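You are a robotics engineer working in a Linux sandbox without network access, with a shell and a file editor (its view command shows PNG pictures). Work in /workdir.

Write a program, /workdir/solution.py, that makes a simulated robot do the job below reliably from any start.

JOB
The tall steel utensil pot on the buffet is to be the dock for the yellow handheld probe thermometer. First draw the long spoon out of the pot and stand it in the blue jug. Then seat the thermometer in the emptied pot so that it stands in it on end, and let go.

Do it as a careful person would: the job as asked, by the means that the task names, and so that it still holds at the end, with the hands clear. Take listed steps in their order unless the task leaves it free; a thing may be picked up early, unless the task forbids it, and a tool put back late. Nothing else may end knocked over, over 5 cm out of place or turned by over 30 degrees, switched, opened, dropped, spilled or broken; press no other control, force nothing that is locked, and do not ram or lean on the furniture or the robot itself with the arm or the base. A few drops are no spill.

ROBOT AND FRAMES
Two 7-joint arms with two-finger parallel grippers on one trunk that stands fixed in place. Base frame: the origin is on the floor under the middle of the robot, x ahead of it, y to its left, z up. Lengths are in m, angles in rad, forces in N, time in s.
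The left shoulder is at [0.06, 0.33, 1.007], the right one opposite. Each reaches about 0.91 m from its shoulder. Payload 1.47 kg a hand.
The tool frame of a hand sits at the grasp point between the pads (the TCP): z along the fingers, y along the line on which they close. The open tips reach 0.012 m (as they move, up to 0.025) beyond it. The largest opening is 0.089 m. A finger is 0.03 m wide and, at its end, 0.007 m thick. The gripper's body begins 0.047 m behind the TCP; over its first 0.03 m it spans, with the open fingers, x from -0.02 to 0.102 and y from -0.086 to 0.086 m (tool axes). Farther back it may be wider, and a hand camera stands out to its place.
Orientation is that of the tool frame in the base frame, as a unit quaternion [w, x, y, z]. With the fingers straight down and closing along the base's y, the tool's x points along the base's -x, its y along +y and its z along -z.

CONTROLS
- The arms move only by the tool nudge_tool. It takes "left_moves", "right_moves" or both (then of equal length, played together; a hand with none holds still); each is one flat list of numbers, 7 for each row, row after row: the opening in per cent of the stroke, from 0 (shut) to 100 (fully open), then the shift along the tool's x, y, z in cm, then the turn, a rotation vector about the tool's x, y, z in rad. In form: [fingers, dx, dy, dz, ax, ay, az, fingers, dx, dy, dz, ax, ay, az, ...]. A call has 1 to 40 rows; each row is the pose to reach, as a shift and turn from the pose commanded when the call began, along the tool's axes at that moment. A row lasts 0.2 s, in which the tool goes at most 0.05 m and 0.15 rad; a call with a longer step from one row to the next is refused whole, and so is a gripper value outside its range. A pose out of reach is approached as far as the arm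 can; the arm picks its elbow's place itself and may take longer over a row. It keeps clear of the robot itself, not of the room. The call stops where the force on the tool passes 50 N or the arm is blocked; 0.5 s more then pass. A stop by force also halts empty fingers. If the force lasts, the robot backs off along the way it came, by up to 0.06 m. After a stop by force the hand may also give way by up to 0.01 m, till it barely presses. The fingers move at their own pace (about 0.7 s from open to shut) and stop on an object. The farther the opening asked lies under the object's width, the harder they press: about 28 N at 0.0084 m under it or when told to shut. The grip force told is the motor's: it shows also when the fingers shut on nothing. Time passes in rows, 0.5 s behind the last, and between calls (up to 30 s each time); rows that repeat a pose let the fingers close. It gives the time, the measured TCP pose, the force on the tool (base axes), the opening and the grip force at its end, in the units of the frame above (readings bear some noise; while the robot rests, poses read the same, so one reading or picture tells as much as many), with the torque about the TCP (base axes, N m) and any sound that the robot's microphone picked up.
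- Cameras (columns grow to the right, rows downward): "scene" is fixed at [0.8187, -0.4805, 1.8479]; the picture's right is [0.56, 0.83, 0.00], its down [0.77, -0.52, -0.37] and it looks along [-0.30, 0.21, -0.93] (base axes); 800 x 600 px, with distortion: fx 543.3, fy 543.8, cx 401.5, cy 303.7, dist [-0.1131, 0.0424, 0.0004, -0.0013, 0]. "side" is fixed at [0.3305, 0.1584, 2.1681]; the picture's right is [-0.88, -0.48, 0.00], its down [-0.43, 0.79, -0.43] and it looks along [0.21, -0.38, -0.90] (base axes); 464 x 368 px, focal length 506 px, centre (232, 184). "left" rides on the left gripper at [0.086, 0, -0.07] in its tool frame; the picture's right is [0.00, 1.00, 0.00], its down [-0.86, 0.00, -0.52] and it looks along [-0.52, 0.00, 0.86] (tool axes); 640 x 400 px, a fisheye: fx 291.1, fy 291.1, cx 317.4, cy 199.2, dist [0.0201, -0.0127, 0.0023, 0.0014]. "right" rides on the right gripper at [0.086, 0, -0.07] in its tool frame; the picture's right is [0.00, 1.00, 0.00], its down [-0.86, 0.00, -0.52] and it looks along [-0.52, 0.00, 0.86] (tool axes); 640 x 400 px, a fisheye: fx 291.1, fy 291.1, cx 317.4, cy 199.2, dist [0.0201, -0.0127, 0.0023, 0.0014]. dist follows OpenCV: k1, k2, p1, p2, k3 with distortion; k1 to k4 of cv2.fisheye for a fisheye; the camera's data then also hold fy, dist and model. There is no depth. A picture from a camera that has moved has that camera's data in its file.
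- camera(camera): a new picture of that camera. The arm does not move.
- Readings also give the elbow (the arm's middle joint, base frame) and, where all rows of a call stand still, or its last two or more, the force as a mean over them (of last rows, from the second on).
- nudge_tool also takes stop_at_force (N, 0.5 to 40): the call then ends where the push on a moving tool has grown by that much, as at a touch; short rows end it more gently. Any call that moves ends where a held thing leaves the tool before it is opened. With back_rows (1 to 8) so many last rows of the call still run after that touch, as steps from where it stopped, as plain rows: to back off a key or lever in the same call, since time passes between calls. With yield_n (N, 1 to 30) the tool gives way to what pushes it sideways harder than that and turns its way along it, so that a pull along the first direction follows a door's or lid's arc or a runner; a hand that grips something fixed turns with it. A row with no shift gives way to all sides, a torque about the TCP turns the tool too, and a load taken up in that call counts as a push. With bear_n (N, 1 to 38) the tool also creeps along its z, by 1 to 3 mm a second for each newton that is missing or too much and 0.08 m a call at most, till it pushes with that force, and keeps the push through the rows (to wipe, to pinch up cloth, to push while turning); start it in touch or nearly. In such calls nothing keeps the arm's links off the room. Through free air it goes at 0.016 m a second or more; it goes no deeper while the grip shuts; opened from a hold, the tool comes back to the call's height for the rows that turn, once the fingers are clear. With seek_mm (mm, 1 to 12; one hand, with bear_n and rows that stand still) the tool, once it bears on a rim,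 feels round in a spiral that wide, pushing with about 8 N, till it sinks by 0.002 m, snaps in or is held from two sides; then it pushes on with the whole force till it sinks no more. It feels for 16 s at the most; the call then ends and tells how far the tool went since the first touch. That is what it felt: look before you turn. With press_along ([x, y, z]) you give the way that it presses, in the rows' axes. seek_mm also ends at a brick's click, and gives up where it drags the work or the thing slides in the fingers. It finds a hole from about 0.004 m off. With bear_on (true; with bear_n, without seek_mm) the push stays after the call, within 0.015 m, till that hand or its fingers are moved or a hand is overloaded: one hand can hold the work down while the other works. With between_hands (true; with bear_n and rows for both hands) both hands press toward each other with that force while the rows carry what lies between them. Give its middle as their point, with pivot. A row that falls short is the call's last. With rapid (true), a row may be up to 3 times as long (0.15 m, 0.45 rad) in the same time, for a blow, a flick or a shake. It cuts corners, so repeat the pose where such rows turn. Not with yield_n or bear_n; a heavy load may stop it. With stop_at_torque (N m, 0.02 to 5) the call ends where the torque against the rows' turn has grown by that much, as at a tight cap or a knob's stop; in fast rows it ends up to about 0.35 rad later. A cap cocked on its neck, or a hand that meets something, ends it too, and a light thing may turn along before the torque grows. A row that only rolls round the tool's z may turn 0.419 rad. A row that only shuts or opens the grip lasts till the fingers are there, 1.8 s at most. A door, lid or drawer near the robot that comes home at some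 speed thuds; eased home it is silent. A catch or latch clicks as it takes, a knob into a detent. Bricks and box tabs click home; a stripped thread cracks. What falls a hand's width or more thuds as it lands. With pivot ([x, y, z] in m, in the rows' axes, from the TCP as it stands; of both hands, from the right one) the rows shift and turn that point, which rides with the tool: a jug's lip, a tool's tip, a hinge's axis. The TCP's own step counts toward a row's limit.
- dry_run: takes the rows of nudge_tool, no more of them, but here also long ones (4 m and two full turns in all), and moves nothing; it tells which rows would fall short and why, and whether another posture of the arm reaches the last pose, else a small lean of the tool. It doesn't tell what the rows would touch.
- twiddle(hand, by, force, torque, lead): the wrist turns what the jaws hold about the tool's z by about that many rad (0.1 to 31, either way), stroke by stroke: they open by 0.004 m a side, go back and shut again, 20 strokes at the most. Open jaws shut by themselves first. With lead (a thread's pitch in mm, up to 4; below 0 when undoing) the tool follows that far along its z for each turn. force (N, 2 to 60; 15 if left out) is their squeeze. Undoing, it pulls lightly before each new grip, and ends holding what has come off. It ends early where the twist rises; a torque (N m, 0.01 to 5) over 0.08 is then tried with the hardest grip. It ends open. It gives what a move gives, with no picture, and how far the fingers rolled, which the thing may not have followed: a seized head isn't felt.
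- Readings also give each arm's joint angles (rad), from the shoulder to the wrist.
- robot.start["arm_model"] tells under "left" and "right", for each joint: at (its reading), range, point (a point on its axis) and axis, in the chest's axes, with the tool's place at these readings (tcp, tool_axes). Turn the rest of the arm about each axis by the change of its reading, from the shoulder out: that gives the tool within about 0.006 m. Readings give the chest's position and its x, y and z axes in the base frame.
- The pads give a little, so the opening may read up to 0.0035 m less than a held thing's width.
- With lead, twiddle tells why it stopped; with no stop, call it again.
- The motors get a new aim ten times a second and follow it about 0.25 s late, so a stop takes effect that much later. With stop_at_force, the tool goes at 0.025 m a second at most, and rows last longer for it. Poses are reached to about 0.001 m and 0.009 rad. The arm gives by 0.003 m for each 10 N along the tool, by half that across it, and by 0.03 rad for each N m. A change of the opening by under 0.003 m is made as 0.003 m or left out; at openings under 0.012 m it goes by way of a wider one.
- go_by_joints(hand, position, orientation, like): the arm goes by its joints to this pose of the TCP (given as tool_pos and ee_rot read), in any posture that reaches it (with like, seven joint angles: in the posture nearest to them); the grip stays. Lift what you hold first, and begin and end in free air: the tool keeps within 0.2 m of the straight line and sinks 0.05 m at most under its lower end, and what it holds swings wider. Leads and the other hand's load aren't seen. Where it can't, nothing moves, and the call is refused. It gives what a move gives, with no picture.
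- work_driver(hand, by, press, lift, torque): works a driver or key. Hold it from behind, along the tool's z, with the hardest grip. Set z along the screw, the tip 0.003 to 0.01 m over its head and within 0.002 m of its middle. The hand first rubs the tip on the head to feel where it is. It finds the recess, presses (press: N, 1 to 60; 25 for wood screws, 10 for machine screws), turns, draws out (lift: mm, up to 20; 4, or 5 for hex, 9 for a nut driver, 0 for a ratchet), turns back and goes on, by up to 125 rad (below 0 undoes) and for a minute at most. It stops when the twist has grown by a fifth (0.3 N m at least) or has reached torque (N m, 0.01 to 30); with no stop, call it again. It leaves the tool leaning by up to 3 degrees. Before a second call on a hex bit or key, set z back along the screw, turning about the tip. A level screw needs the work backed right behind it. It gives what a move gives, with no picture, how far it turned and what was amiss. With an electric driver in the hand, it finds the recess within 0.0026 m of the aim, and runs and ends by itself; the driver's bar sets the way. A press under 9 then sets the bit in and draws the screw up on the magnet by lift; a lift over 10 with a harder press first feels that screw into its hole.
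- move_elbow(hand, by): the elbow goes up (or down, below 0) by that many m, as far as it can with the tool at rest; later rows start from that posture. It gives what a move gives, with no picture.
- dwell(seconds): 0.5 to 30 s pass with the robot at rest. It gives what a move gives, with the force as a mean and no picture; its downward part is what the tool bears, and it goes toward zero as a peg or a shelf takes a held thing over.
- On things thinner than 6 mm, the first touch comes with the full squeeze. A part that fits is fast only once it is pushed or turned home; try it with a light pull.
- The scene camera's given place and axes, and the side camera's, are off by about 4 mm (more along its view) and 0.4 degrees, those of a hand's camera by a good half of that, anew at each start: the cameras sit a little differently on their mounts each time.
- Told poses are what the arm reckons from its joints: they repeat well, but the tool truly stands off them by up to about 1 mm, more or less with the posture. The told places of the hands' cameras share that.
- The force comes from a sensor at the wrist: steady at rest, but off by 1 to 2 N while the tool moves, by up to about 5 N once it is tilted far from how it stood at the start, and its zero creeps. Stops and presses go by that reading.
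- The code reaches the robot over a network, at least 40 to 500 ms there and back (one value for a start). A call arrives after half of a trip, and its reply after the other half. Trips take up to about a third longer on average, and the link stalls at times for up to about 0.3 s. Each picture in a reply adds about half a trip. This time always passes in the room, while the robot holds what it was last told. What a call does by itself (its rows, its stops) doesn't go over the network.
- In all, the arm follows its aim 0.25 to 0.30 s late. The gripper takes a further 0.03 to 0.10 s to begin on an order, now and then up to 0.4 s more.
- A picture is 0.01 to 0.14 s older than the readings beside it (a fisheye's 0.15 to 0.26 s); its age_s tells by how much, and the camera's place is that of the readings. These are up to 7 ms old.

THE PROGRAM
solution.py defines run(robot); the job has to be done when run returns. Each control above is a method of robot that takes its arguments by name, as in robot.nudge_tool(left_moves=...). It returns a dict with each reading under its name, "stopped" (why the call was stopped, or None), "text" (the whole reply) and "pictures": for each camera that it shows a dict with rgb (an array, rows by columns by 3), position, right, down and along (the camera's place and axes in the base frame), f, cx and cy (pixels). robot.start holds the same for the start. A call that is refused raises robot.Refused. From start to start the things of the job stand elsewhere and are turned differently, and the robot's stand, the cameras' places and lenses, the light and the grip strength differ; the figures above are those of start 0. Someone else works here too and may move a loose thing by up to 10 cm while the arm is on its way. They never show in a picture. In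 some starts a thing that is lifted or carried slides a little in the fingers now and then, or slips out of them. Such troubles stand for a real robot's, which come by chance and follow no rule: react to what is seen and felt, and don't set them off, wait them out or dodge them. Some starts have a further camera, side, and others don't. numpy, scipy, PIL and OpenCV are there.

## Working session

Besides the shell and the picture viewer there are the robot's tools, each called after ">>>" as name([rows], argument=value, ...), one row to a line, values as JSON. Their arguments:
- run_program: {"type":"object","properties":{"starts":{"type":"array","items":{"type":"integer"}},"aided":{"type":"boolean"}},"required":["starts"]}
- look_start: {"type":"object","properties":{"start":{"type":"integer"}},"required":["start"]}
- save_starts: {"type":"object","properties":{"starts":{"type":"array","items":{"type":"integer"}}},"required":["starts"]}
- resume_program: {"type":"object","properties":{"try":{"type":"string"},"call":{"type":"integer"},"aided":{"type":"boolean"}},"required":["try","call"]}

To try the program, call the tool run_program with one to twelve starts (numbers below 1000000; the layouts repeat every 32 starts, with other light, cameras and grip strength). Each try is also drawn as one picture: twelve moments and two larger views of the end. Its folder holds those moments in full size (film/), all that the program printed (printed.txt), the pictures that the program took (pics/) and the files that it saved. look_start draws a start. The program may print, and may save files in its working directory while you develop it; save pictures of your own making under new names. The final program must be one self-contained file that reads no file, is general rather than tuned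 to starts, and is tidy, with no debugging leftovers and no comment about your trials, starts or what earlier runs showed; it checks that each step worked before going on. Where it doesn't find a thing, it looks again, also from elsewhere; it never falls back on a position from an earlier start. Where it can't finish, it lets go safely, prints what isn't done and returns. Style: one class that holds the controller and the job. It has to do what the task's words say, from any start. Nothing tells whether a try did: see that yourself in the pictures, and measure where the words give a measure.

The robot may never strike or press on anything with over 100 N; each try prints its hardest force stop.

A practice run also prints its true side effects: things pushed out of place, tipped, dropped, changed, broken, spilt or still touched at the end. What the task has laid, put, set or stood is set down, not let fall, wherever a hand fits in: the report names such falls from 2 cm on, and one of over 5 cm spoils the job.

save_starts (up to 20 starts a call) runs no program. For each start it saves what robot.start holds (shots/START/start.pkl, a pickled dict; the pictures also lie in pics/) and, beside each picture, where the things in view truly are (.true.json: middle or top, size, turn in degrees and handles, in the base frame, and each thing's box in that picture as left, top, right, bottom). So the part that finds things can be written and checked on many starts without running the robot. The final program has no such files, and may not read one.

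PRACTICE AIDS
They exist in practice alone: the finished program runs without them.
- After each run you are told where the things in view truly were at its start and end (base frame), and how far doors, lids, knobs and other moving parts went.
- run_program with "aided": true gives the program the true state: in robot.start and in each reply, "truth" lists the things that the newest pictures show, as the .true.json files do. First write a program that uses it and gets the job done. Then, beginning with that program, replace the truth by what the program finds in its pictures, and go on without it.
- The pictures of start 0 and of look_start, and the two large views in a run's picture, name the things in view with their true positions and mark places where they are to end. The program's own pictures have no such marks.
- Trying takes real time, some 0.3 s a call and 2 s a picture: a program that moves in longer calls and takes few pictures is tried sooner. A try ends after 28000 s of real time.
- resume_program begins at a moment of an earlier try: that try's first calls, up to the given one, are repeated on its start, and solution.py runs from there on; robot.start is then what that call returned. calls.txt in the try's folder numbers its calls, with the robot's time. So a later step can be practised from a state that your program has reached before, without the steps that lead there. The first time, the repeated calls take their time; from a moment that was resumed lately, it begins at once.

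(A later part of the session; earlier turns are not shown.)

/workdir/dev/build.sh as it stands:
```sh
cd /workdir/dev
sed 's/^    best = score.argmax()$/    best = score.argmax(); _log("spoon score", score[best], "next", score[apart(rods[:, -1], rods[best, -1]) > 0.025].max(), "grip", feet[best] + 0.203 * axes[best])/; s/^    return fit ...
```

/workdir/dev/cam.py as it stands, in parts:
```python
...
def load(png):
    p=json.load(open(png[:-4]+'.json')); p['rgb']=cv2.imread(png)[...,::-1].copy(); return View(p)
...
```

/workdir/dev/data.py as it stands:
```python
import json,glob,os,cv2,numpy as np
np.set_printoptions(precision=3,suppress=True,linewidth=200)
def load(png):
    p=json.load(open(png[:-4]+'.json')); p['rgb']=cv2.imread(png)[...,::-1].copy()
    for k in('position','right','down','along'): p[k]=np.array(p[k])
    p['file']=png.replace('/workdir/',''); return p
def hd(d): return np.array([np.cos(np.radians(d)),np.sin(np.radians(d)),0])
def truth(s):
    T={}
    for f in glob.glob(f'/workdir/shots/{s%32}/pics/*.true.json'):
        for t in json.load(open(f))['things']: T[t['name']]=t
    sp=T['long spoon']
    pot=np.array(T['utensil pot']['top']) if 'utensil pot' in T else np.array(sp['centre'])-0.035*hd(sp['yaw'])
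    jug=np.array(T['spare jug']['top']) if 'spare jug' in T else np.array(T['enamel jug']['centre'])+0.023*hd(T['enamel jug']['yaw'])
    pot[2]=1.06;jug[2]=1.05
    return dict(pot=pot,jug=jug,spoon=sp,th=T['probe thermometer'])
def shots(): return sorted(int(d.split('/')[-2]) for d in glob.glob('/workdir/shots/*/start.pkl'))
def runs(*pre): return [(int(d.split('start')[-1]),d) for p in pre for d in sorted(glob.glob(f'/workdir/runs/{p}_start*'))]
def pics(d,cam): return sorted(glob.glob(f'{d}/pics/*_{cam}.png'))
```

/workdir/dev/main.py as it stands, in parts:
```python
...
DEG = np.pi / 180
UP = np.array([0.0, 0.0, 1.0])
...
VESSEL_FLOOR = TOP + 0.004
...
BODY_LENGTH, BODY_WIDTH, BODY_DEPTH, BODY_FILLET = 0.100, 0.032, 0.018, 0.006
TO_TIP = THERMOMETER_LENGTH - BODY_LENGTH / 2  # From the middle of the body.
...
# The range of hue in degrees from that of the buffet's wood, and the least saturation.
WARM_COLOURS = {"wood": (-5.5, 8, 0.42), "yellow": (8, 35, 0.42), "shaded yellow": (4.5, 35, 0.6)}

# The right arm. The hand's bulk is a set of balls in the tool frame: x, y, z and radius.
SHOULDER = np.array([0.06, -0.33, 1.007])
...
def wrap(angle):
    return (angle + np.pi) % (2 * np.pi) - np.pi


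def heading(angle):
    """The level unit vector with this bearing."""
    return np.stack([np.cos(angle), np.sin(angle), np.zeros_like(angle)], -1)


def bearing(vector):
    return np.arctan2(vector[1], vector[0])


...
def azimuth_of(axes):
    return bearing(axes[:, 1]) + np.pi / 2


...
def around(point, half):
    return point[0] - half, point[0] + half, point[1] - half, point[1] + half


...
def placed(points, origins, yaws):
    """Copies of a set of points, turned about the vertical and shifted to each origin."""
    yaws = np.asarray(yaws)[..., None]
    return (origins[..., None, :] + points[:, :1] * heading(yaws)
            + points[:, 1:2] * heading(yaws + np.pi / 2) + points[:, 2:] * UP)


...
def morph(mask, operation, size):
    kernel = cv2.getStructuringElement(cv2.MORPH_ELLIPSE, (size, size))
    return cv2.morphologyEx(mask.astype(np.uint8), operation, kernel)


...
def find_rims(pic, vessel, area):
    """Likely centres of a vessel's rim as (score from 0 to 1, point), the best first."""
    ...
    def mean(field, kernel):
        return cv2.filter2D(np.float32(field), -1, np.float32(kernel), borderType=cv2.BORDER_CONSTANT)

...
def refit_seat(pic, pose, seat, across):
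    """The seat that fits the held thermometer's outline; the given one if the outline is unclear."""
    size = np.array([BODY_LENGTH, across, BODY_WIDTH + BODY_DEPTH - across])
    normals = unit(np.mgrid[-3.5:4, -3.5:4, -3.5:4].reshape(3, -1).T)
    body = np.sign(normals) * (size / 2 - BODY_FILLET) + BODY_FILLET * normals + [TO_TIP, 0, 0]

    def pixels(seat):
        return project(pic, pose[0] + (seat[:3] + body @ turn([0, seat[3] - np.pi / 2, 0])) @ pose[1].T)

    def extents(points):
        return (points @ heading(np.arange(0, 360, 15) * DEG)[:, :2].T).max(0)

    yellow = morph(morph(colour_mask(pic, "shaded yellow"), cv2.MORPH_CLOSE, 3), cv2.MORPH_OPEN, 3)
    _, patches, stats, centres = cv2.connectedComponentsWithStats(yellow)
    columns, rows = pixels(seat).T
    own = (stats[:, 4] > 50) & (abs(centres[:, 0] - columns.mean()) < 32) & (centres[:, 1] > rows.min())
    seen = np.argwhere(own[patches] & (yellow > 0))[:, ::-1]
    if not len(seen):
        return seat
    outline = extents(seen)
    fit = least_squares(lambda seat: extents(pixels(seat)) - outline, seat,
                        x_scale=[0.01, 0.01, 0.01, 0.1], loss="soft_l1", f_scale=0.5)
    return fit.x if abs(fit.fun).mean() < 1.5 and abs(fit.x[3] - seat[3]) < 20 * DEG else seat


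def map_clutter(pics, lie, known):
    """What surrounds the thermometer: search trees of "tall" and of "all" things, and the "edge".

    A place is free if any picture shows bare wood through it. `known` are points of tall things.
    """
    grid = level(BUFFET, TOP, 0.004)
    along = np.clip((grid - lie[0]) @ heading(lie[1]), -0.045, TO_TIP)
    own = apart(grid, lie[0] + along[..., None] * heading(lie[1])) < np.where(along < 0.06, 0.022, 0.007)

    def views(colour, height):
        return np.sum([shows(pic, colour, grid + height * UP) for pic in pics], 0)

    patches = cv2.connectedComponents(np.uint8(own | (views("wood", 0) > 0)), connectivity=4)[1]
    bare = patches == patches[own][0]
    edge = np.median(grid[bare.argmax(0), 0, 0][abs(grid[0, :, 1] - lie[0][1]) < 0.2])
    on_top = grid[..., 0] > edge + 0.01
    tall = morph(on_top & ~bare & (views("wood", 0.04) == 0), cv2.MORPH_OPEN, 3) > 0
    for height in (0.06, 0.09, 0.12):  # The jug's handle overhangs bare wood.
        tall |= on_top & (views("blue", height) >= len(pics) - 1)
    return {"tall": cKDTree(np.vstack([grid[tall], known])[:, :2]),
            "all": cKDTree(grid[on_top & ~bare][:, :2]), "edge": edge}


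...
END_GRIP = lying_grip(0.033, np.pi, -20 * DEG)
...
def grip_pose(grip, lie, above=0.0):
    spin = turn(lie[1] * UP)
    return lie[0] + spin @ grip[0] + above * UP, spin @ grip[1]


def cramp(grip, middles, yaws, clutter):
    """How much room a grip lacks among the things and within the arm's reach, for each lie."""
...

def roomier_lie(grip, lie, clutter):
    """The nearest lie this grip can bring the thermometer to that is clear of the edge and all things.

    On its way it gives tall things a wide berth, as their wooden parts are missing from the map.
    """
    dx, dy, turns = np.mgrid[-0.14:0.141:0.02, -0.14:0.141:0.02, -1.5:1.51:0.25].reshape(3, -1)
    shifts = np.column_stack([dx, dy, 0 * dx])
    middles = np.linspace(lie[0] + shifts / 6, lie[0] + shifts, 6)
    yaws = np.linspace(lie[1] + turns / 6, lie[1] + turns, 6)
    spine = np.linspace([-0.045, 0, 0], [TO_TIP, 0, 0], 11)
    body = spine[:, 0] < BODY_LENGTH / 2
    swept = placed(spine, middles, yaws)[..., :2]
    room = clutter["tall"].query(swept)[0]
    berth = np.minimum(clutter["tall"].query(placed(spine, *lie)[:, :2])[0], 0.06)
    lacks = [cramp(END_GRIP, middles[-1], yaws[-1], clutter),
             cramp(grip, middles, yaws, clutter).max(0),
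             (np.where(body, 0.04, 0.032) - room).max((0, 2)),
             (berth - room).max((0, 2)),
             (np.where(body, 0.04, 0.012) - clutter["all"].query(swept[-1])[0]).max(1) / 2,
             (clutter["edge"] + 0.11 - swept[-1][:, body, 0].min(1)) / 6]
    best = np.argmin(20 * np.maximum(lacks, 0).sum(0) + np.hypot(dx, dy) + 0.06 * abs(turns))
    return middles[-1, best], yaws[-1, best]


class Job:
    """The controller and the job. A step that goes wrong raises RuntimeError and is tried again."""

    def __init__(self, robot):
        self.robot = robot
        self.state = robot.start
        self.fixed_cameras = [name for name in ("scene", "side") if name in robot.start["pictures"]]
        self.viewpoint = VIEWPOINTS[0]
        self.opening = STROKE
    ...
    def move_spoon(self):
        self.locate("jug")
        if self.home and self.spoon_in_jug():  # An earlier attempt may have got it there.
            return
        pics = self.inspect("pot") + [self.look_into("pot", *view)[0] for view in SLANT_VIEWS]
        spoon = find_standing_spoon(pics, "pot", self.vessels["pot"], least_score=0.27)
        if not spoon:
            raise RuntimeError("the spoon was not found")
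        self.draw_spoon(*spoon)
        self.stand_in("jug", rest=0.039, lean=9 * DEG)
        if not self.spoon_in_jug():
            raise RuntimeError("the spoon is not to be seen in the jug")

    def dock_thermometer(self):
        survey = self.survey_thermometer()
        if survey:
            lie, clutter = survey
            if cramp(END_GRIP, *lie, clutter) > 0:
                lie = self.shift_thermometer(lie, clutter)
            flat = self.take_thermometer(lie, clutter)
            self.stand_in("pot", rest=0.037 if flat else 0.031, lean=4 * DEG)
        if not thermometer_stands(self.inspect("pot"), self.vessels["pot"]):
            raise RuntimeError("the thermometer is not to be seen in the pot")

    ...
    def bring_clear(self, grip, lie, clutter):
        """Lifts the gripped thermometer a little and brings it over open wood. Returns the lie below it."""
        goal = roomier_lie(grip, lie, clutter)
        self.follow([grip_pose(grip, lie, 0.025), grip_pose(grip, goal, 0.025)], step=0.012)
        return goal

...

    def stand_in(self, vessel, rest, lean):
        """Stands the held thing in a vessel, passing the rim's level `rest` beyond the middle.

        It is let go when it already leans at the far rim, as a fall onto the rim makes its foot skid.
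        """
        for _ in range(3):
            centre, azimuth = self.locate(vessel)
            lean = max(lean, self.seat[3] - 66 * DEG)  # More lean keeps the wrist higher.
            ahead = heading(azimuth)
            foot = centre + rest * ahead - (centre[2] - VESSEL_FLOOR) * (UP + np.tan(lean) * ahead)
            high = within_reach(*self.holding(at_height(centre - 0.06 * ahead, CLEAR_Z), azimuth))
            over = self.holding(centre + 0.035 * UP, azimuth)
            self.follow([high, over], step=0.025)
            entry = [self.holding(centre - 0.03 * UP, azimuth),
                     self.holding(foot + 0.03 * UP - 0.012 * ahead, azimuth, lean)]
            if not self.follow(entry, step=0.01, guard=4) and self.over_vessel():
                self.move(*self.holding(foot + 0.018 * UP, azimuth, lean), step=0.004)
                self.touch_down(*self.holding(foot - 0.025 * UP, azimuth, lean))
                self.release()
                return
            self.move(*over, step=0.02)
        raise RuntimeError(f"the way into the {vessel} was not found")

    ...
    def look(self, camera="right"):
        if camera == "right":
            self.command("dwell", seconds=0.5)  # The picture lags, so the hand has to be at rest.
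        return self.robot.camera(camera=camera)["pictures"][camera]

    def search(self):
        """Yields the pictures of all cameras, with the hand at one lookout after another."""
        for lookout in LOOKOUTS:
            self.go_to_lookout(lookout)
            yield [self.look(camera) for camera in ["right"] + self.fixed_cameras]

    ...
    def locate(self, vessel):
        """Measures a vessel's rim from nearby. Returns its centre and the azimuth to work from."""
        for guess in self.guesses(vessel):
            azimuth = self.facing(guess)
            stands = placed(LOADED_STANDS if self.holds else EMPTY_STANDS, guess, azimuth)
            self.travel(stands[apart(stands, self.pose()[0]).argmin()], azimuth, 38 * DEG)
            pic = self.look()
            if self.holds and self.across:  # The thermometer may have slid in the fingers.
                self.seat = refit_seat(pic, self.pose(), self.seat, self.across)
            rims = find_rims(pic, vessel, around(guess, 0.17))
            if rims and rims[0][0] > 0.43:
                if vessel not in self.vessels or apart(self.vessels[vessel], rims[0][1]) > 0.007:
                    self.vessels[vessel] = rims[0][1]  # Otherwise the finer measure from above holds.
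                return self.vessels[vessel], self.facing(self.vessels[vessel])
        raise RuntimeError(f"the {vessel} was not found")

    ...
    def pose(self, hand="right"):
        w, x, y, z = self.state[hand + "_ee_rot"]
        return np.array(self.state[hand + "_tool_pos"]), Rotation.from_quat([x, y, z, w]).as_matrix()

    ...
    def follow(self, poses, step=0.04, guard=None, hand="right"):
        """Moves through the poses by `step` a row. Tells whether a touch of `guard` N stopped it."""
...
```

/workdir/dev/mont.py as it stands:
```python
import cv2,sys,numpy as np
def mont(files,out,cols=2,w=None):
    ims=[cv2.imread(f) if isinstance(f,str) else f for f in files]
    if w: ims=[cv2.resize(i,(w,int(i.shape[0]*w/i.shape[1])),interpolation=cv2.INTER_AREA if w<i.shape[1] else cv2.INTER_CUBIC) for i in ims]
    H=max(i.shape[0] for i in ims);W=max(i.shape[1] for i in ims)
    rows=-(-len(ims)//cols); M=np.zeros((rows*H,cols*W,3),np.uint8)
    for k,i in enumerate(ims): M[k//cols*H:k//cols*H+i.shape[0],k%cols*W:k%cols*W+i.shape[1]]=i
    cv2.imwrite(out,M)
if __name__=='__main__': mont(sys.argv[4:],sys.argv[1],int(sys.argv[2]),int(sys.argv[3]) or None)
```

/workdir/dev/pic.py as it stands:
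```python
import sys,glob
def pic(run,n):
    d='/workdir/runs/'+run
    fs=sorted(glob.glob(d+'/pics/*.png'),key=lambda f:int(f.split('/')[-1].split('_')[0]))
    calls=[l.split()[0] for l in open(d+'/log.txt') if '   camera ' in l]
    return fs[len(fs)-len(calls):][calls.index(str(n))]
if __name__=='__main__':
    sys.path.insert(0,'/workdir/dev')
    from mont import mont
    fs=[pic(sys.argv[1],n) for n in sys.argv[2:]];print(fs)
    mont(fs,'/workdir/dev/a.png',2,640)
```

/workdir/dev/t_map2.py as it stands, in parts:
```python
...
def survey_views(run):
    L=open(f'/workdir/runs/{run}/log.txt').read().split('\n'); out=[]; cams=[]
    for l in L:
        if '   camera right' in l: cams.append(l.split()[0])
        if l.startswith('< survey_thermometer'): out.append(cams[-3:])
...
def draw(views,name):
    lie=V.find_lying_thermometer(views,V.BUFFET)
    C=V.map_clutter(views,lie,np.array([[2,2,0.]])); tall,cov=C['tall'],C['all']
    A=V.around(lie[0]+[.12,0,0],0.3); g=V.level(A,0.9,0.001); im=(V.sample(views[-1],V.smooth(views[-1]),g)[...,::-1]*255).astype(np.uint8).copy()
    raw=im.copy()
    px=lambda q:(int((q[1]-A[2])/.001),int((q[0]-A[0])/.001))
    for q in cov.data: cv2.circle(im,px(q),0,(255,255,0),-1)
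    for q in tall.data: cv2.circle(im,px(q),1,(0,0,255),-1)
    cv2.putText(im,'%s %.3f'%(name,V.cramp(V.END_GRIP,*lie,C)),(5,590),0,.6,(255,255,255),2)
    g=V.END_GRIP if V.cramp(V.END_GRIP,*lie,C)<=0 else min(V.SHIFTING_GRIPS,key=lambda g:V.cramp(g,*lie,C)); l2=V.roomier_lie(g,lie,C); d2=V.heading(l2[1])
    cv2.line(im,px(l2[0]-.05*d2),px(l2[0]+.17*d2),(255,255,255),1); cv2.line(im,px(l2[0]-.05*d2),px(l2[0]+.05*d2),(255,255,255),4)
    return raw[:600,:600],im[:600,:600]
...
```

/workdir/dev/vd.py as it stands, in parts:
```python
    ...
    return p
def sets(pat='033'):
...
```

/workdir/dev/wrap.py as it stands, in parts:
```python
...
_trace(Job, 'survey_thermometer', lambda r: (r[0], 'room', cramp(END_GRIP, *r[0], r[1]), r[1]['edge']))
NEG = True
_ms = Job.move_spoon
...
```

View /workdir/dev/a.png

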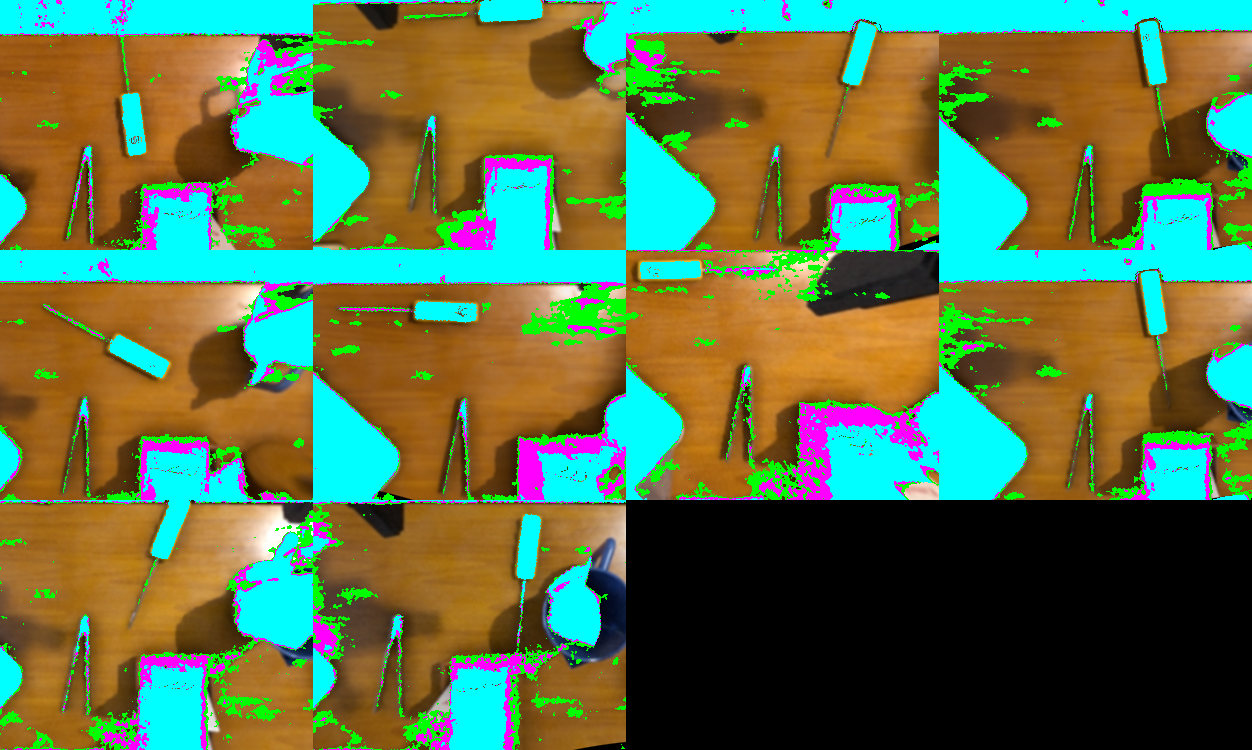

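```bash
cd /workdir/dev; python3 - <<'E'
s=open('main.py').read()
def rep(a,b):
    global s
    assert s.count(a)==1,a
    s=s.replace(a,b)
rep('''WARM_COLOURS = {"wood": (-5.5, 8, 0.42), "yellow": (8, 35, 0.42), "shaded yellow": (4.5, 35, 0.6)}
''','''WARM_COLOURS = {"wood": (-5.5, 8, 0.42), "buffet": (-2.5, 8, 0.42),
                "yellow": (8, 35, 0.42), "shaded yellow": (4.5, 35, 0.6)}
''')
rep('''    tall = morph(on_top & ~bare & (views("wood", 0.04) == 0), cv2.MORPH_OPEN, 3) > 0
''','''    covered = on_top & ~own & ~(bare & (views("buffet", 0) > 0))  # Other wood is redder than the buffet's.
    tall = morph(covered & (views("buffet", 0.04) == 0), cv2.MORPH_OPEN, 3) > 0
''')
rep('''cKDTree(grid[on_top & ~bare][:, :2])''','''cKDTree(grid[on_top & ~bare | tall][:, :2])''')
a=s.index('def roomier_lie'); b=s.index('class Job')
s=s[:a]+'''def roomier_lie(grip, lie, clutter, roll):
    """The nearest lie, clear of the edge and all things, that this grip can bring the thermometer to.

    On the way it keeps its distance from tall things, and the wrist, now at `roll`, stays in range.
    """
    dx, dy, turns = np.mgrid[-0.14:0.141:0.02, -0.14:0.141:0.02, -1.5:1.51:0.25].reshape(3, -1)
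    shifts = np.column_stack([dx, dy, 0 * dx])
    middles = np.linspace(lie[0] + shifts / 6, lie[0] + shifts, 6)
    yaws = np.linspace(lie[1] + turns / 6, lie[1] + turns, 6)
    rolls = roll - turns + bearing((middles[-1] - SHOULDER).T) - bearing(lie[0] - SHOULDER)
    spine = np.linspace([-0.045, 0, 0], [TO_TIP, 0, 0], 11)
    body = spine[:, 0] < BODY_LENGTH / 2
    swept = placed(spine, middles, yaws)[..., :2]
    room = clutter["tall"].query(swept)[0]
    berth = np.minimum(clutter["tall"].query(placed(spine, *lie)[:, :2])[0], 0.04)
    lacks = [cramp(END_GRIP, middles[-1], yaws[-1], clutter),
             cramp(grip, middles, yaws, clutter).max(0),
             abs(rolls) - max(abs(roll), 2.75),
             3 * (berth - room).max((0, 2)),
             (np.where(body, 0.04, 0.032) - room[-1]).max(1),
             (np.where(body, 0.04, 0.012) - clutter["all"].query(swept[-1])[0]).max(1) / 2,
             (clutter["edge"] + 0.11 - swept[-1][:, body, 0].min(1)) / 6]
    best = np.argmin(20 * np.maximum(lacks, 0).sum(0) + np.hypot(dx, dy) + 0.06 * abs(turns))
    return middles[-1, best], yaws[-1, best]


'''+s[b:]
rep('goal = roomier_lie(grip, lie, clutter)','goal = roomier_lie(grip, lie, clutter, roll=self.state["right_joint angles"][6])')
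rep('if cramp(END_GRIP, *lie, clutter) > 0:','if cramp(END_GRIP, *lie, clutter) > 0.005:')
rep('abs(fit.fun).mean() < 1.5','np.median(abs(fit.fun)) < 1')
rep('''            lean = max(lean, self.seat[3] - 66 * DEG)  # More lean keeps the wrist higher.
            ahead = heading(azimuth)
            foot = centre + rest * ahead - (centre[2] - VESSEL_FLOOR) * (UP + np.tan(lean) * ahead)
''','''            ahead = heading(azimuth)
''')
rep('''            self.follow([high, over], step=0.025)
''','''            self.follow([high, over], step=0.025)
            if self.across:
                self.look_past_load()
            lean = max(least_lean, self.seat[3] - 66 * DEG)  # More lean keeps the wrist higher.
            foot = centre + rest * ahead - (centre[2] - VESSEL_FLOOR) * (UP + np.tan(lean) * ahead)
''')
rep('def stand_in(self, vessel, rest, lean):','def stand_in(self, vessel, rest, least_lean):')
rep('rest=0.039, lean=9','rest=0.039, least_lean=9')
rep('rest=0.037 if flat else 0.031, lean=4','rest=0.038 if flat else 0.031, least_lean=4')
rep('''            pic = self.look()
            if self.holds and self.across:  # The thermometer may have slid in the fingers.
                self.seat = refit_seat(pic, self.pose(), self.seat, self.across)
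            rims = find_rims(pic, vessel, around(guess, 0.17))
''','''            rims = find_rims(self.look_past_load(), vessel, around(guess, 0.17))
''')
rep('''    def search(self):
''','''    def look_past_load(self):
        """A picture from the hand, which also tells whether a held thermometer has slid in the fingers."""
        pic = self.look()
        if self.holds and self.across:
            self.seat = refit_seat(pic, self.pose(), self.seat, self.across)
        return pic

    def search(self):
''')
open('main.py','w').write(s)
t=open('t_map2.py').read()
t=t.replace("l2=V.roomier_lie(g,lie,C)","l2=V.roomier_lie(g,lie,C,V.wrap(V.bearing(lie[0]-V.SHOULDER)+.25-V.azimuth_of(V.grip_pose(g,lie)[1])))").replace("*lie,C)<=0 ","*lie,C)<=0.005 ")
open('t_map2.py','w').write(t)
E
cat > t_map3.py <<'E'
from vd import *; from t_map2 import *
S=sets(); L=[(str(s),S[s]['survey'][0]) for s in S]+[('13',v) for v in pickle.load(open('keep/surv13.pkl','rb'))[:2]]
try:
    X=[('6',survey_views('035_start6')[1]),('28b',survey_views('035_start28')[1])]; pickle.dump(X,open('keep/survX.pkl','wb'))
except Exception: X=pickle.load(open('keep/survX.pkl','rb'))
mont([draw(v,n)[1] for n,v in L+X],'a.png',4,360)
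E
python3 t_map3.py
```

```text
(no output)
```

View /workdir/dev/a.png

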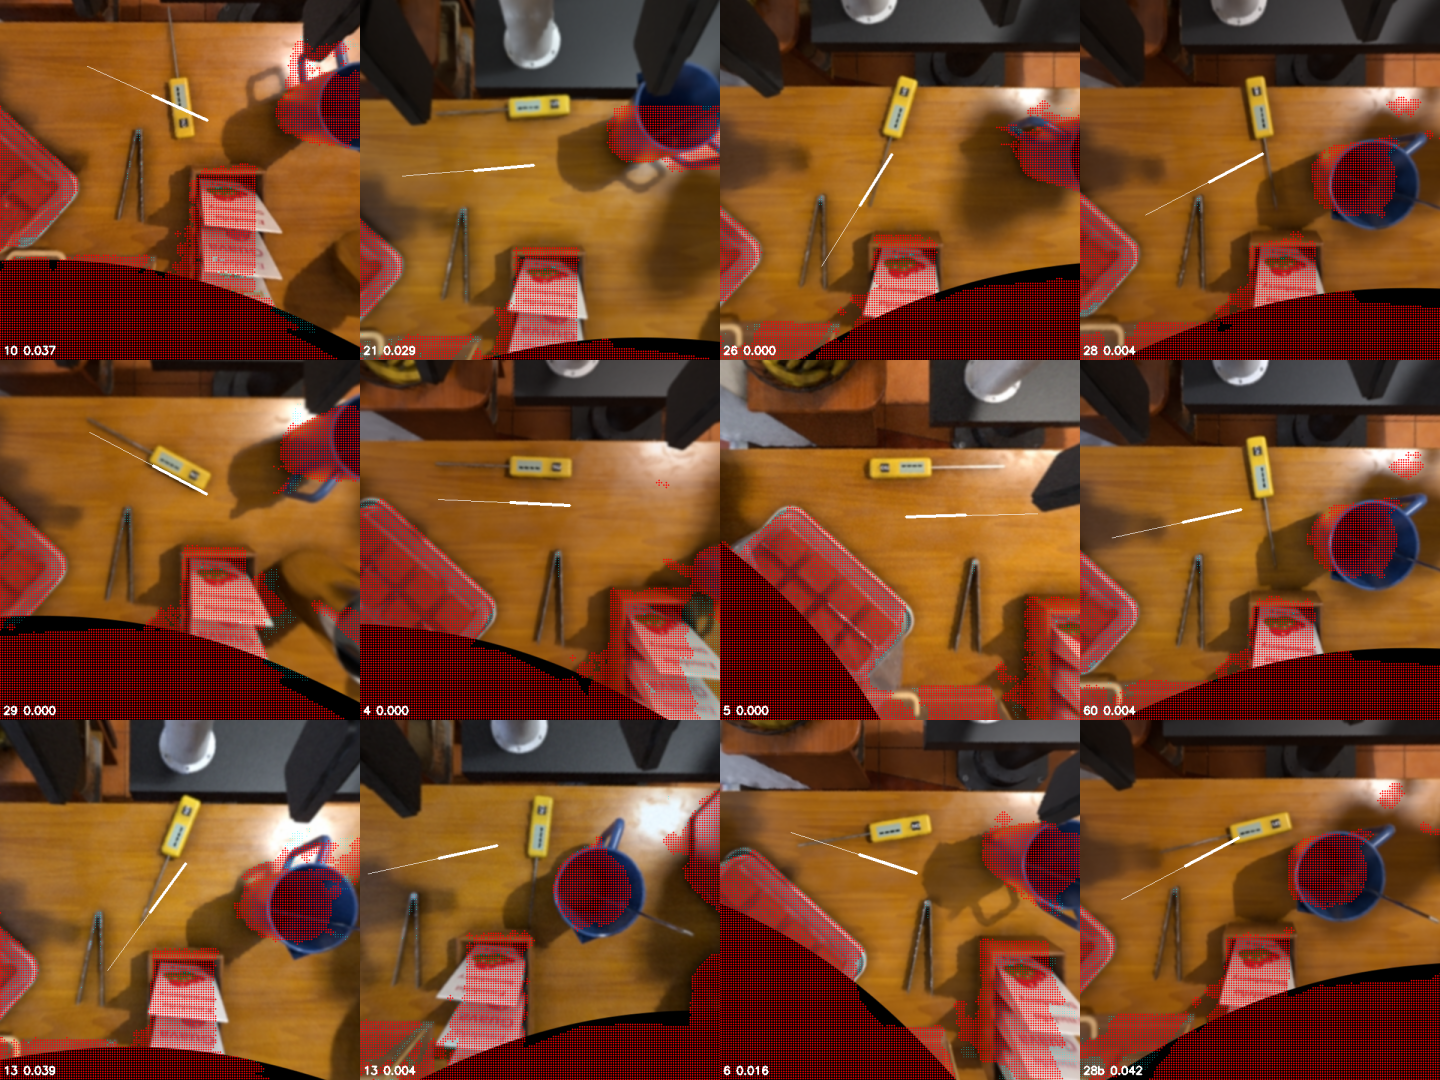

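```bash
cd /workdir/dev; cp main.py main_v30.py; sed -i 's/^NEG = True/NEG = False/' wrap.py; sed -i 's/"res", abs(fit.fun).mean()/"res", np.median(abs(fit.fun))/' build.sh; sh build.sh
```

```text
(no output)
```

>>> run_program(starts=[13,26,28,29,42,53], aided=true)

```text
start 13: the program ran to its end; ended at 247 s after 164 calls; force stops 0; side effects: none; picture: runs/036_start13/film.png
truly, at the start (base frame, m): long spoon middle [0.803, -0.321, 1.02], turned 20.0 degrees; spare jug top [0.42, -0.203, 0.905], turned -19.0 degrees; probe thermometer middle [0.349, -0.369, 0.909], turned -22.0 degrees; utensil pot top [0.77, -0.333, 0.904], turned 0.0 degrees; margarine tub lid middle [0.418, 0.069, 0.961], turned -66.0 degrees; cream cheese tub lid middle [0.418, 0.164, 0.981], turned -75.0 degrees; margarine tub middle [0.418, 0.069, 0.933], turned -66.0 degrees; cheese slice middle [0.299, 0.089, 0.927], turned 66.0 degrees; cheese slice middle [0.311, 0.1, 0.921], turned 14.0 degrees; enamel jug middle [0.398, -0.196, 0.975], turned -19.0 degrees; cheese slice middle [0.301, 0.087, 0.918], turned -12.0 degrees; cheese slice middle [0.299, 0.109, 0.924], turned 40.0 degrees; cream cheese tub middle [0.418, 0.164, 0.943], turned -75.0 degrees; cheese platter middle [0.358, 0.104, 0.908], turned -90.0 degrees; cheese slice middle [0.303, 0.087, 0.909], turned -90.0 degrees; cheese slice middle [0.31, 0.104, 0.912], turned -64.0 degrees
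truly, at the end (base frame, m): long spoon middle [0.435, -0.173, 1.02], turned 65.0 degrees; spare jug top [0.42, -0.203, 0.905], turned -19.0 degrees; probe thermometer middle [0.804, -0.323, 1.014], turned -160.0 degrees; utensil pot top [0.772, -0.331, 0.904], turned -3.0 degrees; enamel jug middle [0.398, -0.196, 0.975], turned -19.0 degrees; cream cheese tub lid middle [0.418, 0.164, 0.981], turned -75.0 degrees; jam pouch middle [0.541, -0.339, 0.977], turned -96.0 degrees; jam pouch middle [0.593, -0.339, 0.977], turned -96.0 degrees; cream cheese tub middle [0.418, 0.164, 0.943], turned -75.0 degrees; margarine tub lid middle [0.418, 0.069, 0.961], turned -66.0 degrees; cheese slice middle [0.299, 0.109, 0.924], turned 40.0 degrees; cheese slice middle [0.299, 0.089, 0.927], turned 66.0 degrees; cheese slice middle [0.311, 0.1, 0.921], turned 14.0 degrees; jam pouch middle [0.645, -0.339, 0.977], turned -96.0 degrees; cheese slice middle [0.297, 0.107, 0.915], turned -38.0 degrees; cheese slice middle [0.301, 0.087, 0.918], turned -12.0 degrees
truly, parts that move: thermometer button slides from 0 (shut) to 3 (open) mm: -0 at the start, -0 to -0 on the way, -0 at the end; bread tongs arm turns from 0 (shut) to 14 (open) degrees: -0 at the start, -0 to -0 on the way, -0 at the end; bread box lid turns from 0 (shut) to 88 (open) degrees: -0 at the start, -0 to -0 on the way, -0 at the end; toaster cancel button slides from 0 (shut) to 2 (open) mm: -0 at the start, -0 to -0 on the way, -0 at the end; toaster lever slides from 0 (shut) to 76 (open) mm: -0 at the start, -0 to -0 on the way, -0 at the end; toaster browning dial turns from 0 (shut) to 250 (open) degrees: 100 at the start, 100 to 100 on the way, 100 at the end
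trouble: dock_thermometer the thermometer is no longer where it was seen

start 26: the program ran to its end; ended at 240 s after 154 calls; force stops 0; side effects: none; picture: runs/036_start26/film.png
truly, at the start (base frame, m): long spoon middle [0.882, -0.243, 1.02], turned -29.0 degrees; spare jug top [0.411, -0.008, 0.905], turned 61.0 degrees; probe thermometer middle [0.394, -0.267, 0.909], turned -17.0 degrees; utensil pot top [0.852, -0.226, 0.904], turned -49.0 degrees; thermometer button middle [0.313, -0.243, 0.921], slid to -0.0 (shut 0.0, open 0.003); enamel jug middle [0.4, -0.028, 0.975], turned 61.0 degrees; margarine tub lid middle [0.468, 0.169, 0.961], turned -66.0 degrees; margarine tub middle [0.468, 0.169, 0.933], turned -66.0 degrees; cream cheese tub lid middle [0.468, 0.264, 0.981], turned -75.0 degrees; jam pouch middle [0.591, -0.239, 0.977], turned -96.0 degrees; bread tongs middle [0.556, -0.392, 0.907], turned -5.0 degrees; toaster lever middle [0.71, 0.168, 1.024], slid to -0.0 (shut 0.0, open 0.076); bread tongs arm middle [0.561, -0.373, 0.907], turned to -0.0 degrees (shut 0.0, open 14.0); cheese slice middle [0.349, 0.189, 0.927], turned 66.0 degrees; cheese slice middle [0.351, 0.187, 0.918], turned -12.0 degrees; cheese slice middle [0.361, 0.2, 0.921], turned 14.0 degrees
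truly, at the end (base frame, m): long spoon middle [0.42, 0.027, 1.021], turned 72.0 degrees; spare jug top [0.411, -0.008, 0.905], turned 61.0 degrees; probe thermometer middle [0.881, -0.214, 1.014], turned -154.0 degrees; utensil pot top [0.853, -0.226, 0.904], turned -49.0 degrees; cream cheese tub lid middle [0.468, 0.264, 0.981], turned -75.0 degrees; jam pouch middle [0.591, -0.239, 0.977], turned -96.0 degrees; cheese slice middle [0.349, 0.189, 0.927], turned 66.0 degrees; cheese slice middle [0.349, 0.209, 0.924], turned 40.0 degrees; margarine tub lid middle [0.468, 0.169, 0.961], turned -66.0 degrees; cheese slice middle [0.361, 0.2, 0.921], turned 14.0 degrees; cheese slice middle [0.351, 0.187, 0.918], turned -12.0 degrees; cheese slice middle [0.347, 0.207, 0.915], turned -38.0 degrees; jam pouch middle [0.643, -0.239, 0.977], turned -96.0 degrees; cheese slice middle [0.36, 0.204, 0.912], turned -64.0 degrees; cheese slice middle [0.353, 0.187, 0.909], turned -90.0 degrees; cream cheese tub middle [0.468, 0.264, 0.943], turned -75.0 degrees
truly, parts that move: thermometer button slides from 0 (shut) to 3 (open) mm: -0 at the start, -0 to -0 on the way, -0 at the end; toaster lever slides from 0 (shut) to 76 (open) mm: -0 at the start, -0 to -0 on the way, -0 at the end; bread tongs arm turns from 0 (shut) to 14 (open) degrees: -0 at the start, -0 to -0 on the way, -0 at the end; bread box lid turns from 0 (shut) to 88 (open) degrees: -0 at the start, -0 to -0 on the way, -0 at the end; toaster cancel button slides from 0 (shut) to 2 (open) mm: -0 at the start, -0 to -0 on the way, -0 at the end
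trouble: dock_thermometer the thermometer is no longer where it was seen

start 28: the program ran to its end; ended at 189 s after 130 calls; force stops 0; side effects: none; picture: runs/036_start28/film.png
truly, at the start (base frame, m): long spoon middle [0.819, -0.026, 1.02], turned -151.0 degrees; spare jug top [0.446, -0.148, 0.905], turned -52.0 degrees; probe thermometer middle [0.396, -0.269, 0.909], turned 9.0 degrees; utensil pot top [0.85, -0.009, 0.904], turned -171.0 degrees; margarine tub lid middle [0.468, 0.169, 0.961], turned -66.0 degrees; enamel jug middle [0.432, -0.13, 0.975], turned -52.0 degrees; thermometer button middle [0.312, -0.283, 0.921], slid to -0.0 (shut 0.0, open 0.003); cheese slice middle [0.349, 0.189, 0.927], turned 66.0 degrees; margarine tub middle [0.468, 0.169, 0.933], turned -66.0 degrees; cream cheese tub lid middle [0.468, 0.264, 0.981], turned -75.0 degrees; cheese slice middle [0.351, 0.187, 0.918], turned -12.0 degrees; cheese slice middle [0.361, 0.2, 0.921], turned 14.0 degrees; cheese slice middle [0.349, 0.209, 0.924], turned 40.0 degrees; cheese slice middle [0.353, 0.187, 0.909], turned -90.0 degrees; cheese slice middle [0.347, 0.207, 0.915], turned -38.0 degrees; cheese slice middle [0.36, 0.204, 0.912], turned -64.0 degrees
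truly, at the end (base frame, m): long spoon middle [0.463, -0.115, 1.022], turned -115.0 degrees; spare jug top [0.446, -0.148, 0.905], turned -52.0 degrees; probe thermometer middle [0.877, 0.007, 1.014], turned -149.0 degrees; utensil pot top [0.85, -0.009, 0.904], turned -171.0 degrees; enamel jug middle [0.432, -0.13, 0.975], turned -52.0 degrees; cream cheese tub lid middle [0.468, 0.264, 0.981], turned -75.0 degrees; jam pouch middle [0.591, -0.239, 0.977], turned -96.0 degrees; cheese slice middle [0.349, 0.189, 0.927], turned 66.0 degrees; cheese slice middle [0.349, 0.209, 0.924], turned 40.0 degrees; margarine tub lid middle [0.468, 0.169, 0.961], turned -66.0 degrees; cheese slice middle [0.361, 0.2, 0.921], turned 14.0 degrees; cheese slice middle [0.351, 0.187, 0.918], turned -12.0 degrees; cheese slice middle [0.347, 0.207, 0.915], turned -38.0 degrees; jam pouch middle [0.643, -0.239, 0.977], turned -96.0 degrees; cheese slice middle [0.36, 0.204, 0.912], turned -64.0 degrees; cheese slice middle [0.353, 0.187, 0.909], turned -90.0 degrees
truly, parts that move: thermometer button slides from 0 (shut) to 3 (open) mm: -0 at the start, -0 to -0 on the way, -0 at the end; bread tongs arm turns from 0 (shut) to 14 (open) degrees: -0 at the start, -0 to -0 on the way, -0 at the end; toaster lever slides from 0 (shut) to 76 (open) mm: -0 at the start, -0 to -0 on the way, -0 at the end; toaster browning dial turns from 0 (shut) to 250 (open) degrees: 100 at the start, 100 to 100 on the way, 100 at the end; toaster cancel button slides from 0 (shut) to 2 (open) mm: -0 at the start, -0 to -0 on the way, -0 at the end

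start 29: the program ran to its end; ended at 219 s after 153 calls; force stops 0; side effects: none; picture: runs/036_start29/film.png
truly, at the start (base frame, m): long spoon middle [0.596, -0.219, 1.02], turned -100.0 degrees; spare jug top [0.391, -0.185, 0.905], turned 142.0 degrees; probe thermometer middle [0.39, -0.448, 0.909], turned -118.0 degrees; utensil pot top [0.602, -0.185, 0.904], turned -120.0 degrees; enamel jug middle [0.409, -0.199, 0.975], turned 142.0 degrees; thermometer button middle [0.43, -0.373, 0.921], slid to -0.0 (shut 0.0, open 0.003); cheese slice middle [0.349, 0.089, 0.927], turned 66.0 degrees; margarine tub lid middle [0.468, 0.069, 0.961], turned -66.0 degrees; cheese slice middle [0.351, 0.087, 0.918], turned -12.0 degrees; cheese slice middle [0.361, 0.1, 0.921], turned 14.0 degrees; cheese slice middle [0.349, 0.109, 0.924], turned 40.0 degrees; cheese slice middle [0.353, 0.087, 0.909], turned -90.0 degrees; cheese slice middle [0.347, 0.107, 0.915], turned -38.0 degrees; cheese slice middle [0.36, 0.104, 0.912], turned -64.0 degrees; jam pouch middle [0.591, -0.338, 0.977], turned -96.0 degrees; margarine tub middle [0.468, 0.069, 0.933], turned -66.0 degrees
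truly, at the end (base frame, m): long spoon middle [0.4, -0.152, 1.02], turned -112.0 degrees; spare jug top [0.391, -0.185, 0.905], turned 142.0 degrees; probe thermometer middle [0.628, -0.166, 1.013], turned -129.0 degrees; utensil pot top [0.604, -0.185, 0.904], turned -119.0 degrees; thermometer button middle [0.625, -0.165, 1.099], slid to -0.0 (shut 0.0, open 0.003); enamel jug middle [0.408, -0.199, 0.975], turned 142.0 degrees; cream cheese tub lid middle [0.468, 0.164, 0.981], turned -75.0 degrees; utensil pot middle [0.604, -0.185, 0.98], turned -119.0 degrees; jam pouch middle [0.591, -0.338, 0.977], turned -96.0 degrees; cheese slice middle [0.349, 0.109, 0.924], turned 40.0 degrees; jam pouch middle [0.643, -0.338, 0.977], turned -96.0 degrees; cheese slice middle [0.349, 0.089, 0.927], turned 66.0 degrees; cheese slice middle [0.361, 0.1, 0.921], turned 14.0 degrees; cheese slice middle [0.347, 0.107, 0.915], turned -38.0 degrees; cream cheese tub middle [0.468, 0.164, 0.943], turned -75.0 degrees; cheese slice middle [0.351, 0.087, 0.918], turned -12.0 degrees
truly, parts that move: thermometer button slides from 0 (shut) to 3 (open) mm: -0 at the start, -0 to -0 on the way, -0 at the end; bread tongs arm turns from 0 (shut) to 14 (open) degrees: -0 at the start, -0 to -0 on the way, -0 at the end; toaster cancel button slides from 0 (shut) to 2 (open) mm: -0 at the start, -0 to -0 on the way, -0 at the end; toaster lever slides from 0 (shut) to 76 (open) mm: -0 at the start, -0 to -0 on the way, -0 at the end; toaster browning dial turns from 0 (shut) to 250 (open) degrees: 100 at the start, 100 to 100 on the way, 100 at the end; toaster oven temperature dial turns from 0 (shut) to 270 (open) degrees: 0 at the start, 0 to 0 on the way, 0 at the end; bread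 box lid turns from 0 (shut) to 88 (open) degrees: -0 at the start, -0 to -0 on the way, -0 at the end
trouble: dock_thermometer the thermometer is no longer where it was seen

start 42: the program ran to its end; ended at 248 s after 144 calls; force stops 0; side effects: none; picture: runs/036_start42/film.png
truly, at the start (base frame, m): long spoon middle [0.668, -0.107, 1.02], turned -174.0 degrees; spare jug top [0.453, -0.207, 0.905], turned 12.0 degrees; probe thermometer middle [0.387, -0.416, 0.909], turned -173.0 degrees; utensil pot top [0.703, -0.103, 0.904], turned 166.0 degrees; napkin wad middle [0.384, 0.506, 0.983], turned -90.0 degrees; napkin wad middle [0.384, 0.523, 0.98], turned -90.0 degrees; napkin wad middle [0.384, 0.54, 0.977], turned -90.0 degrees; napkin wad middle [0.384, 0.558, 0.974], turned -90.0 degrees; thermometer button middle [0.472, -0.405, 0.921], slid to -0.0 (shut 0.0, open 0.003); sugar sachet middle [0.529, 0.551, 0.972], turned -89.0 degrees; sugar sachet middle [0.529, 0.551, 0.967], turned -90.0 degrees; napkin holder middle [0.384, 0.532, 0.97], turned -90.0 degrees; sugar sachet middle [0.529, 0.551, 0.962], turned -89.0 degrees; sugar sachet middle [0.529, 0.551, 0.957], turned -89.0 degrees; bread tongs middle [0.556, -0.492, 0.907], turned -5.0 degrees; sugar sachet middle [0.575, 0.551, 0.972], turned -91.0 degrees
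truly, at the end (base frame, m): long spoon middle [0.471, -0.176, 1.021], turned -121.0 degrees; spare jug top [0.453, -0.207, 0.905], turned 12.0 degrees; probe thermometer middle [0.723, -0.077, 1.014], turned -127.0 degrees; utensil pot top [0.704, -0.102, 0.904], turned 166.0 degrees; napkin wad middle [0.384, 0.506, 0.983], turned -90.0 degrees; napkin wad middle [0.384, 0.523, 0.98], turned -90.0 degrees; enamel jug middle [0.431, -0.211, 0.975], turned 12.0 degrees; napkin wad middle [0.384, 0.54, 0.977], turned -90.0 degrees; napkin wad middle [0.384, 0.558, 0.974], turned -90.0 degrees; napkin holder middle [0.384, 0.532, 0.97], turned -90.0 degrees; jam pouch middle [0.591, -0.339, 0.977], turned -96.0 degrees; thermometer button middle [0.72, -0.081, 1.099], slid to -0.0 (shut 0.0, open 0.003); jam pouch middle [0.643, -0.339, 0.977], turned -96.0 degrees; sugar sachet middle [0.529, 0.551, 0.972], turned -89.0 degrees; sugar sachet middle [0.529, 0.551, 0.967], turned -90.0 degrees; sugar sachet middle [0.529, 0.551, 0.962], turned -89.0 degrees
truly, parts that move: thermometer button slides from 0 (shut) to 3 (open) mm: -0 at the start, -0 to -0 on the way, -0 at the end; bread tongs arm turns from 0 (shut) to 14 (open) degrees: -0 at the start, -0 to -0 on the way, -0 at the end; toaster lever slides from 0 (shut) to 76 (open) mm: -0 at the start, -0 to -0 on the way, -0 at the end; toaster browning dial turns from 0 (shut) to 250 (open) degrees: 100 at the start, 100 to 100 on the way, 100 at the end; toaster cancel button slides from 0 (shut) to 2 (open) mm: -0 at the start, -0 to -0 on the way, -0 at the end

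start 53: the program ran to its end; ended at 237 s after 173 calls; force stops 0; side effects: none; picture: runs/036_start53/film.png
truly, at the start (base frame, m): long spoon middle [0.737, -0.218, 1.02], turned -148.0 degrees; spare jug top [0.313, -0.143, 0.905], turned -127.0 degrees; probe thermometer middle [0.27, -0.365, 0.909], turned -86.0 degrees; utensil pot top [0.766, -0.199, 0.904], turned -167.0 degrees; enamel jug middle [0.327, -0.125, 0.975], turned -127.0 degrees; margarine tub lid middle [0.418, 0.119, 0.961], turned -66.0 degrees; cake cover middle [0.486, -0.674, 0.984], turned -132.0 degrees; cheese slice middle [0.299, 0.139, 0.927], turned 66.0 degrees; bread tongs middle [0.506, -0.442, 0.907], turned -5.0 degrees; margarine tub middle [0.418, 0.119, 0.933], turned -66.0 degrees; cream cheese tub lid middle [0.418, 0.214, 0.981], turned -75.0 degrees; banana bread piece middle [0.527, -0.59, 0.925], turned -131.0 degrees; cheese slice middle [0.301, 0.137, 0.918], turned -12.0 degrees; cheese slice middle [0.311, 0.15, 0.921], turned 14.0 degrees; bread tongs arm middle [0.511, -0.423, 0.907], turned to -0.0 degrees (shut 0.0, open 14.0); banana bread piece middle [0.487, -0.635, 0.925], turned -135.0 degrees
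truly, at the end (base frame, m): long spoon middle [0.32, -0.106, 1.022], turned -89.0 degrees; spare jug top [0.313, -0.143, 0.905], turned -127.0 degrees; probe thermometer middle [0.8, -0.181, 1.014], turned -144.0 degrees; utensil pot top [0.77, -0.193, 0.904], turned -175.0 degrees; cream cheese tub lid middle [0.418, 0.214, 0.981], turned -75.0 degrees; jam pouch middle [0.541, -0.288, 0.977], turned -96.0 degrees; jam pouch middle [0.593, -0.288, 0.977], turned -96.0 degrees; margarine tub lid middle [0.418, 0.119, 0.961], turned -66.0 degrees; cheese slice middle [0.299, 0.159, 0.924], turned 40.0 degrees; cheese slice middle [0.299, 0.139, 0.927], turned 66.0 degrees; enamel jug middle [0.327, -0.125, 0.975], turned -127.0 degrees; cream cheese tub middle [0.418, 0.214, 0.943], turned -75.0 degrees; cheese slice middle [0.311, 0.15, 0.921], turned 14.0 degrees; cheese slice middle [0.297, 0.157, 0.915], turned -38.0 degrees; cheese slice middle [0.301, 0.137, 0.918], turned -12.0 degrees; cheese slice middle [0.31, 0.154, 0.912], turned -64.0 degrees
truly, parts that move: bread tongs arm turns from 0 (shut) to 14 (open) degrees: -0 at the start, -0 to -0 on the way, -0 at the end; bread box lid turns from 0 (shut) to 88 (open) degrees: -0 at the start, -0 to -0 on the way, -0 at the end; thermometer button slides from 0 (shut) to 3 (open) mm: -0 at the start, -0 to -0 on the way, -0 at the end; toaster browning dial turns from 0 (shut) to 250 (open) degrees: 100 at the start, 100 to 100 on the way, 100 at the end; toaster cancel button slides from 0 (shut) to 2 (open) mm: -0 at the start, -0 to -0 on the way, -0 at the end; toaster lever slides from 0 (shut) to 76 (open) mm: -0 at the start, -0 to -0 on the way, -0 at the end
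trouble: dock_thermometer the held thing slipped out of the fingers
```

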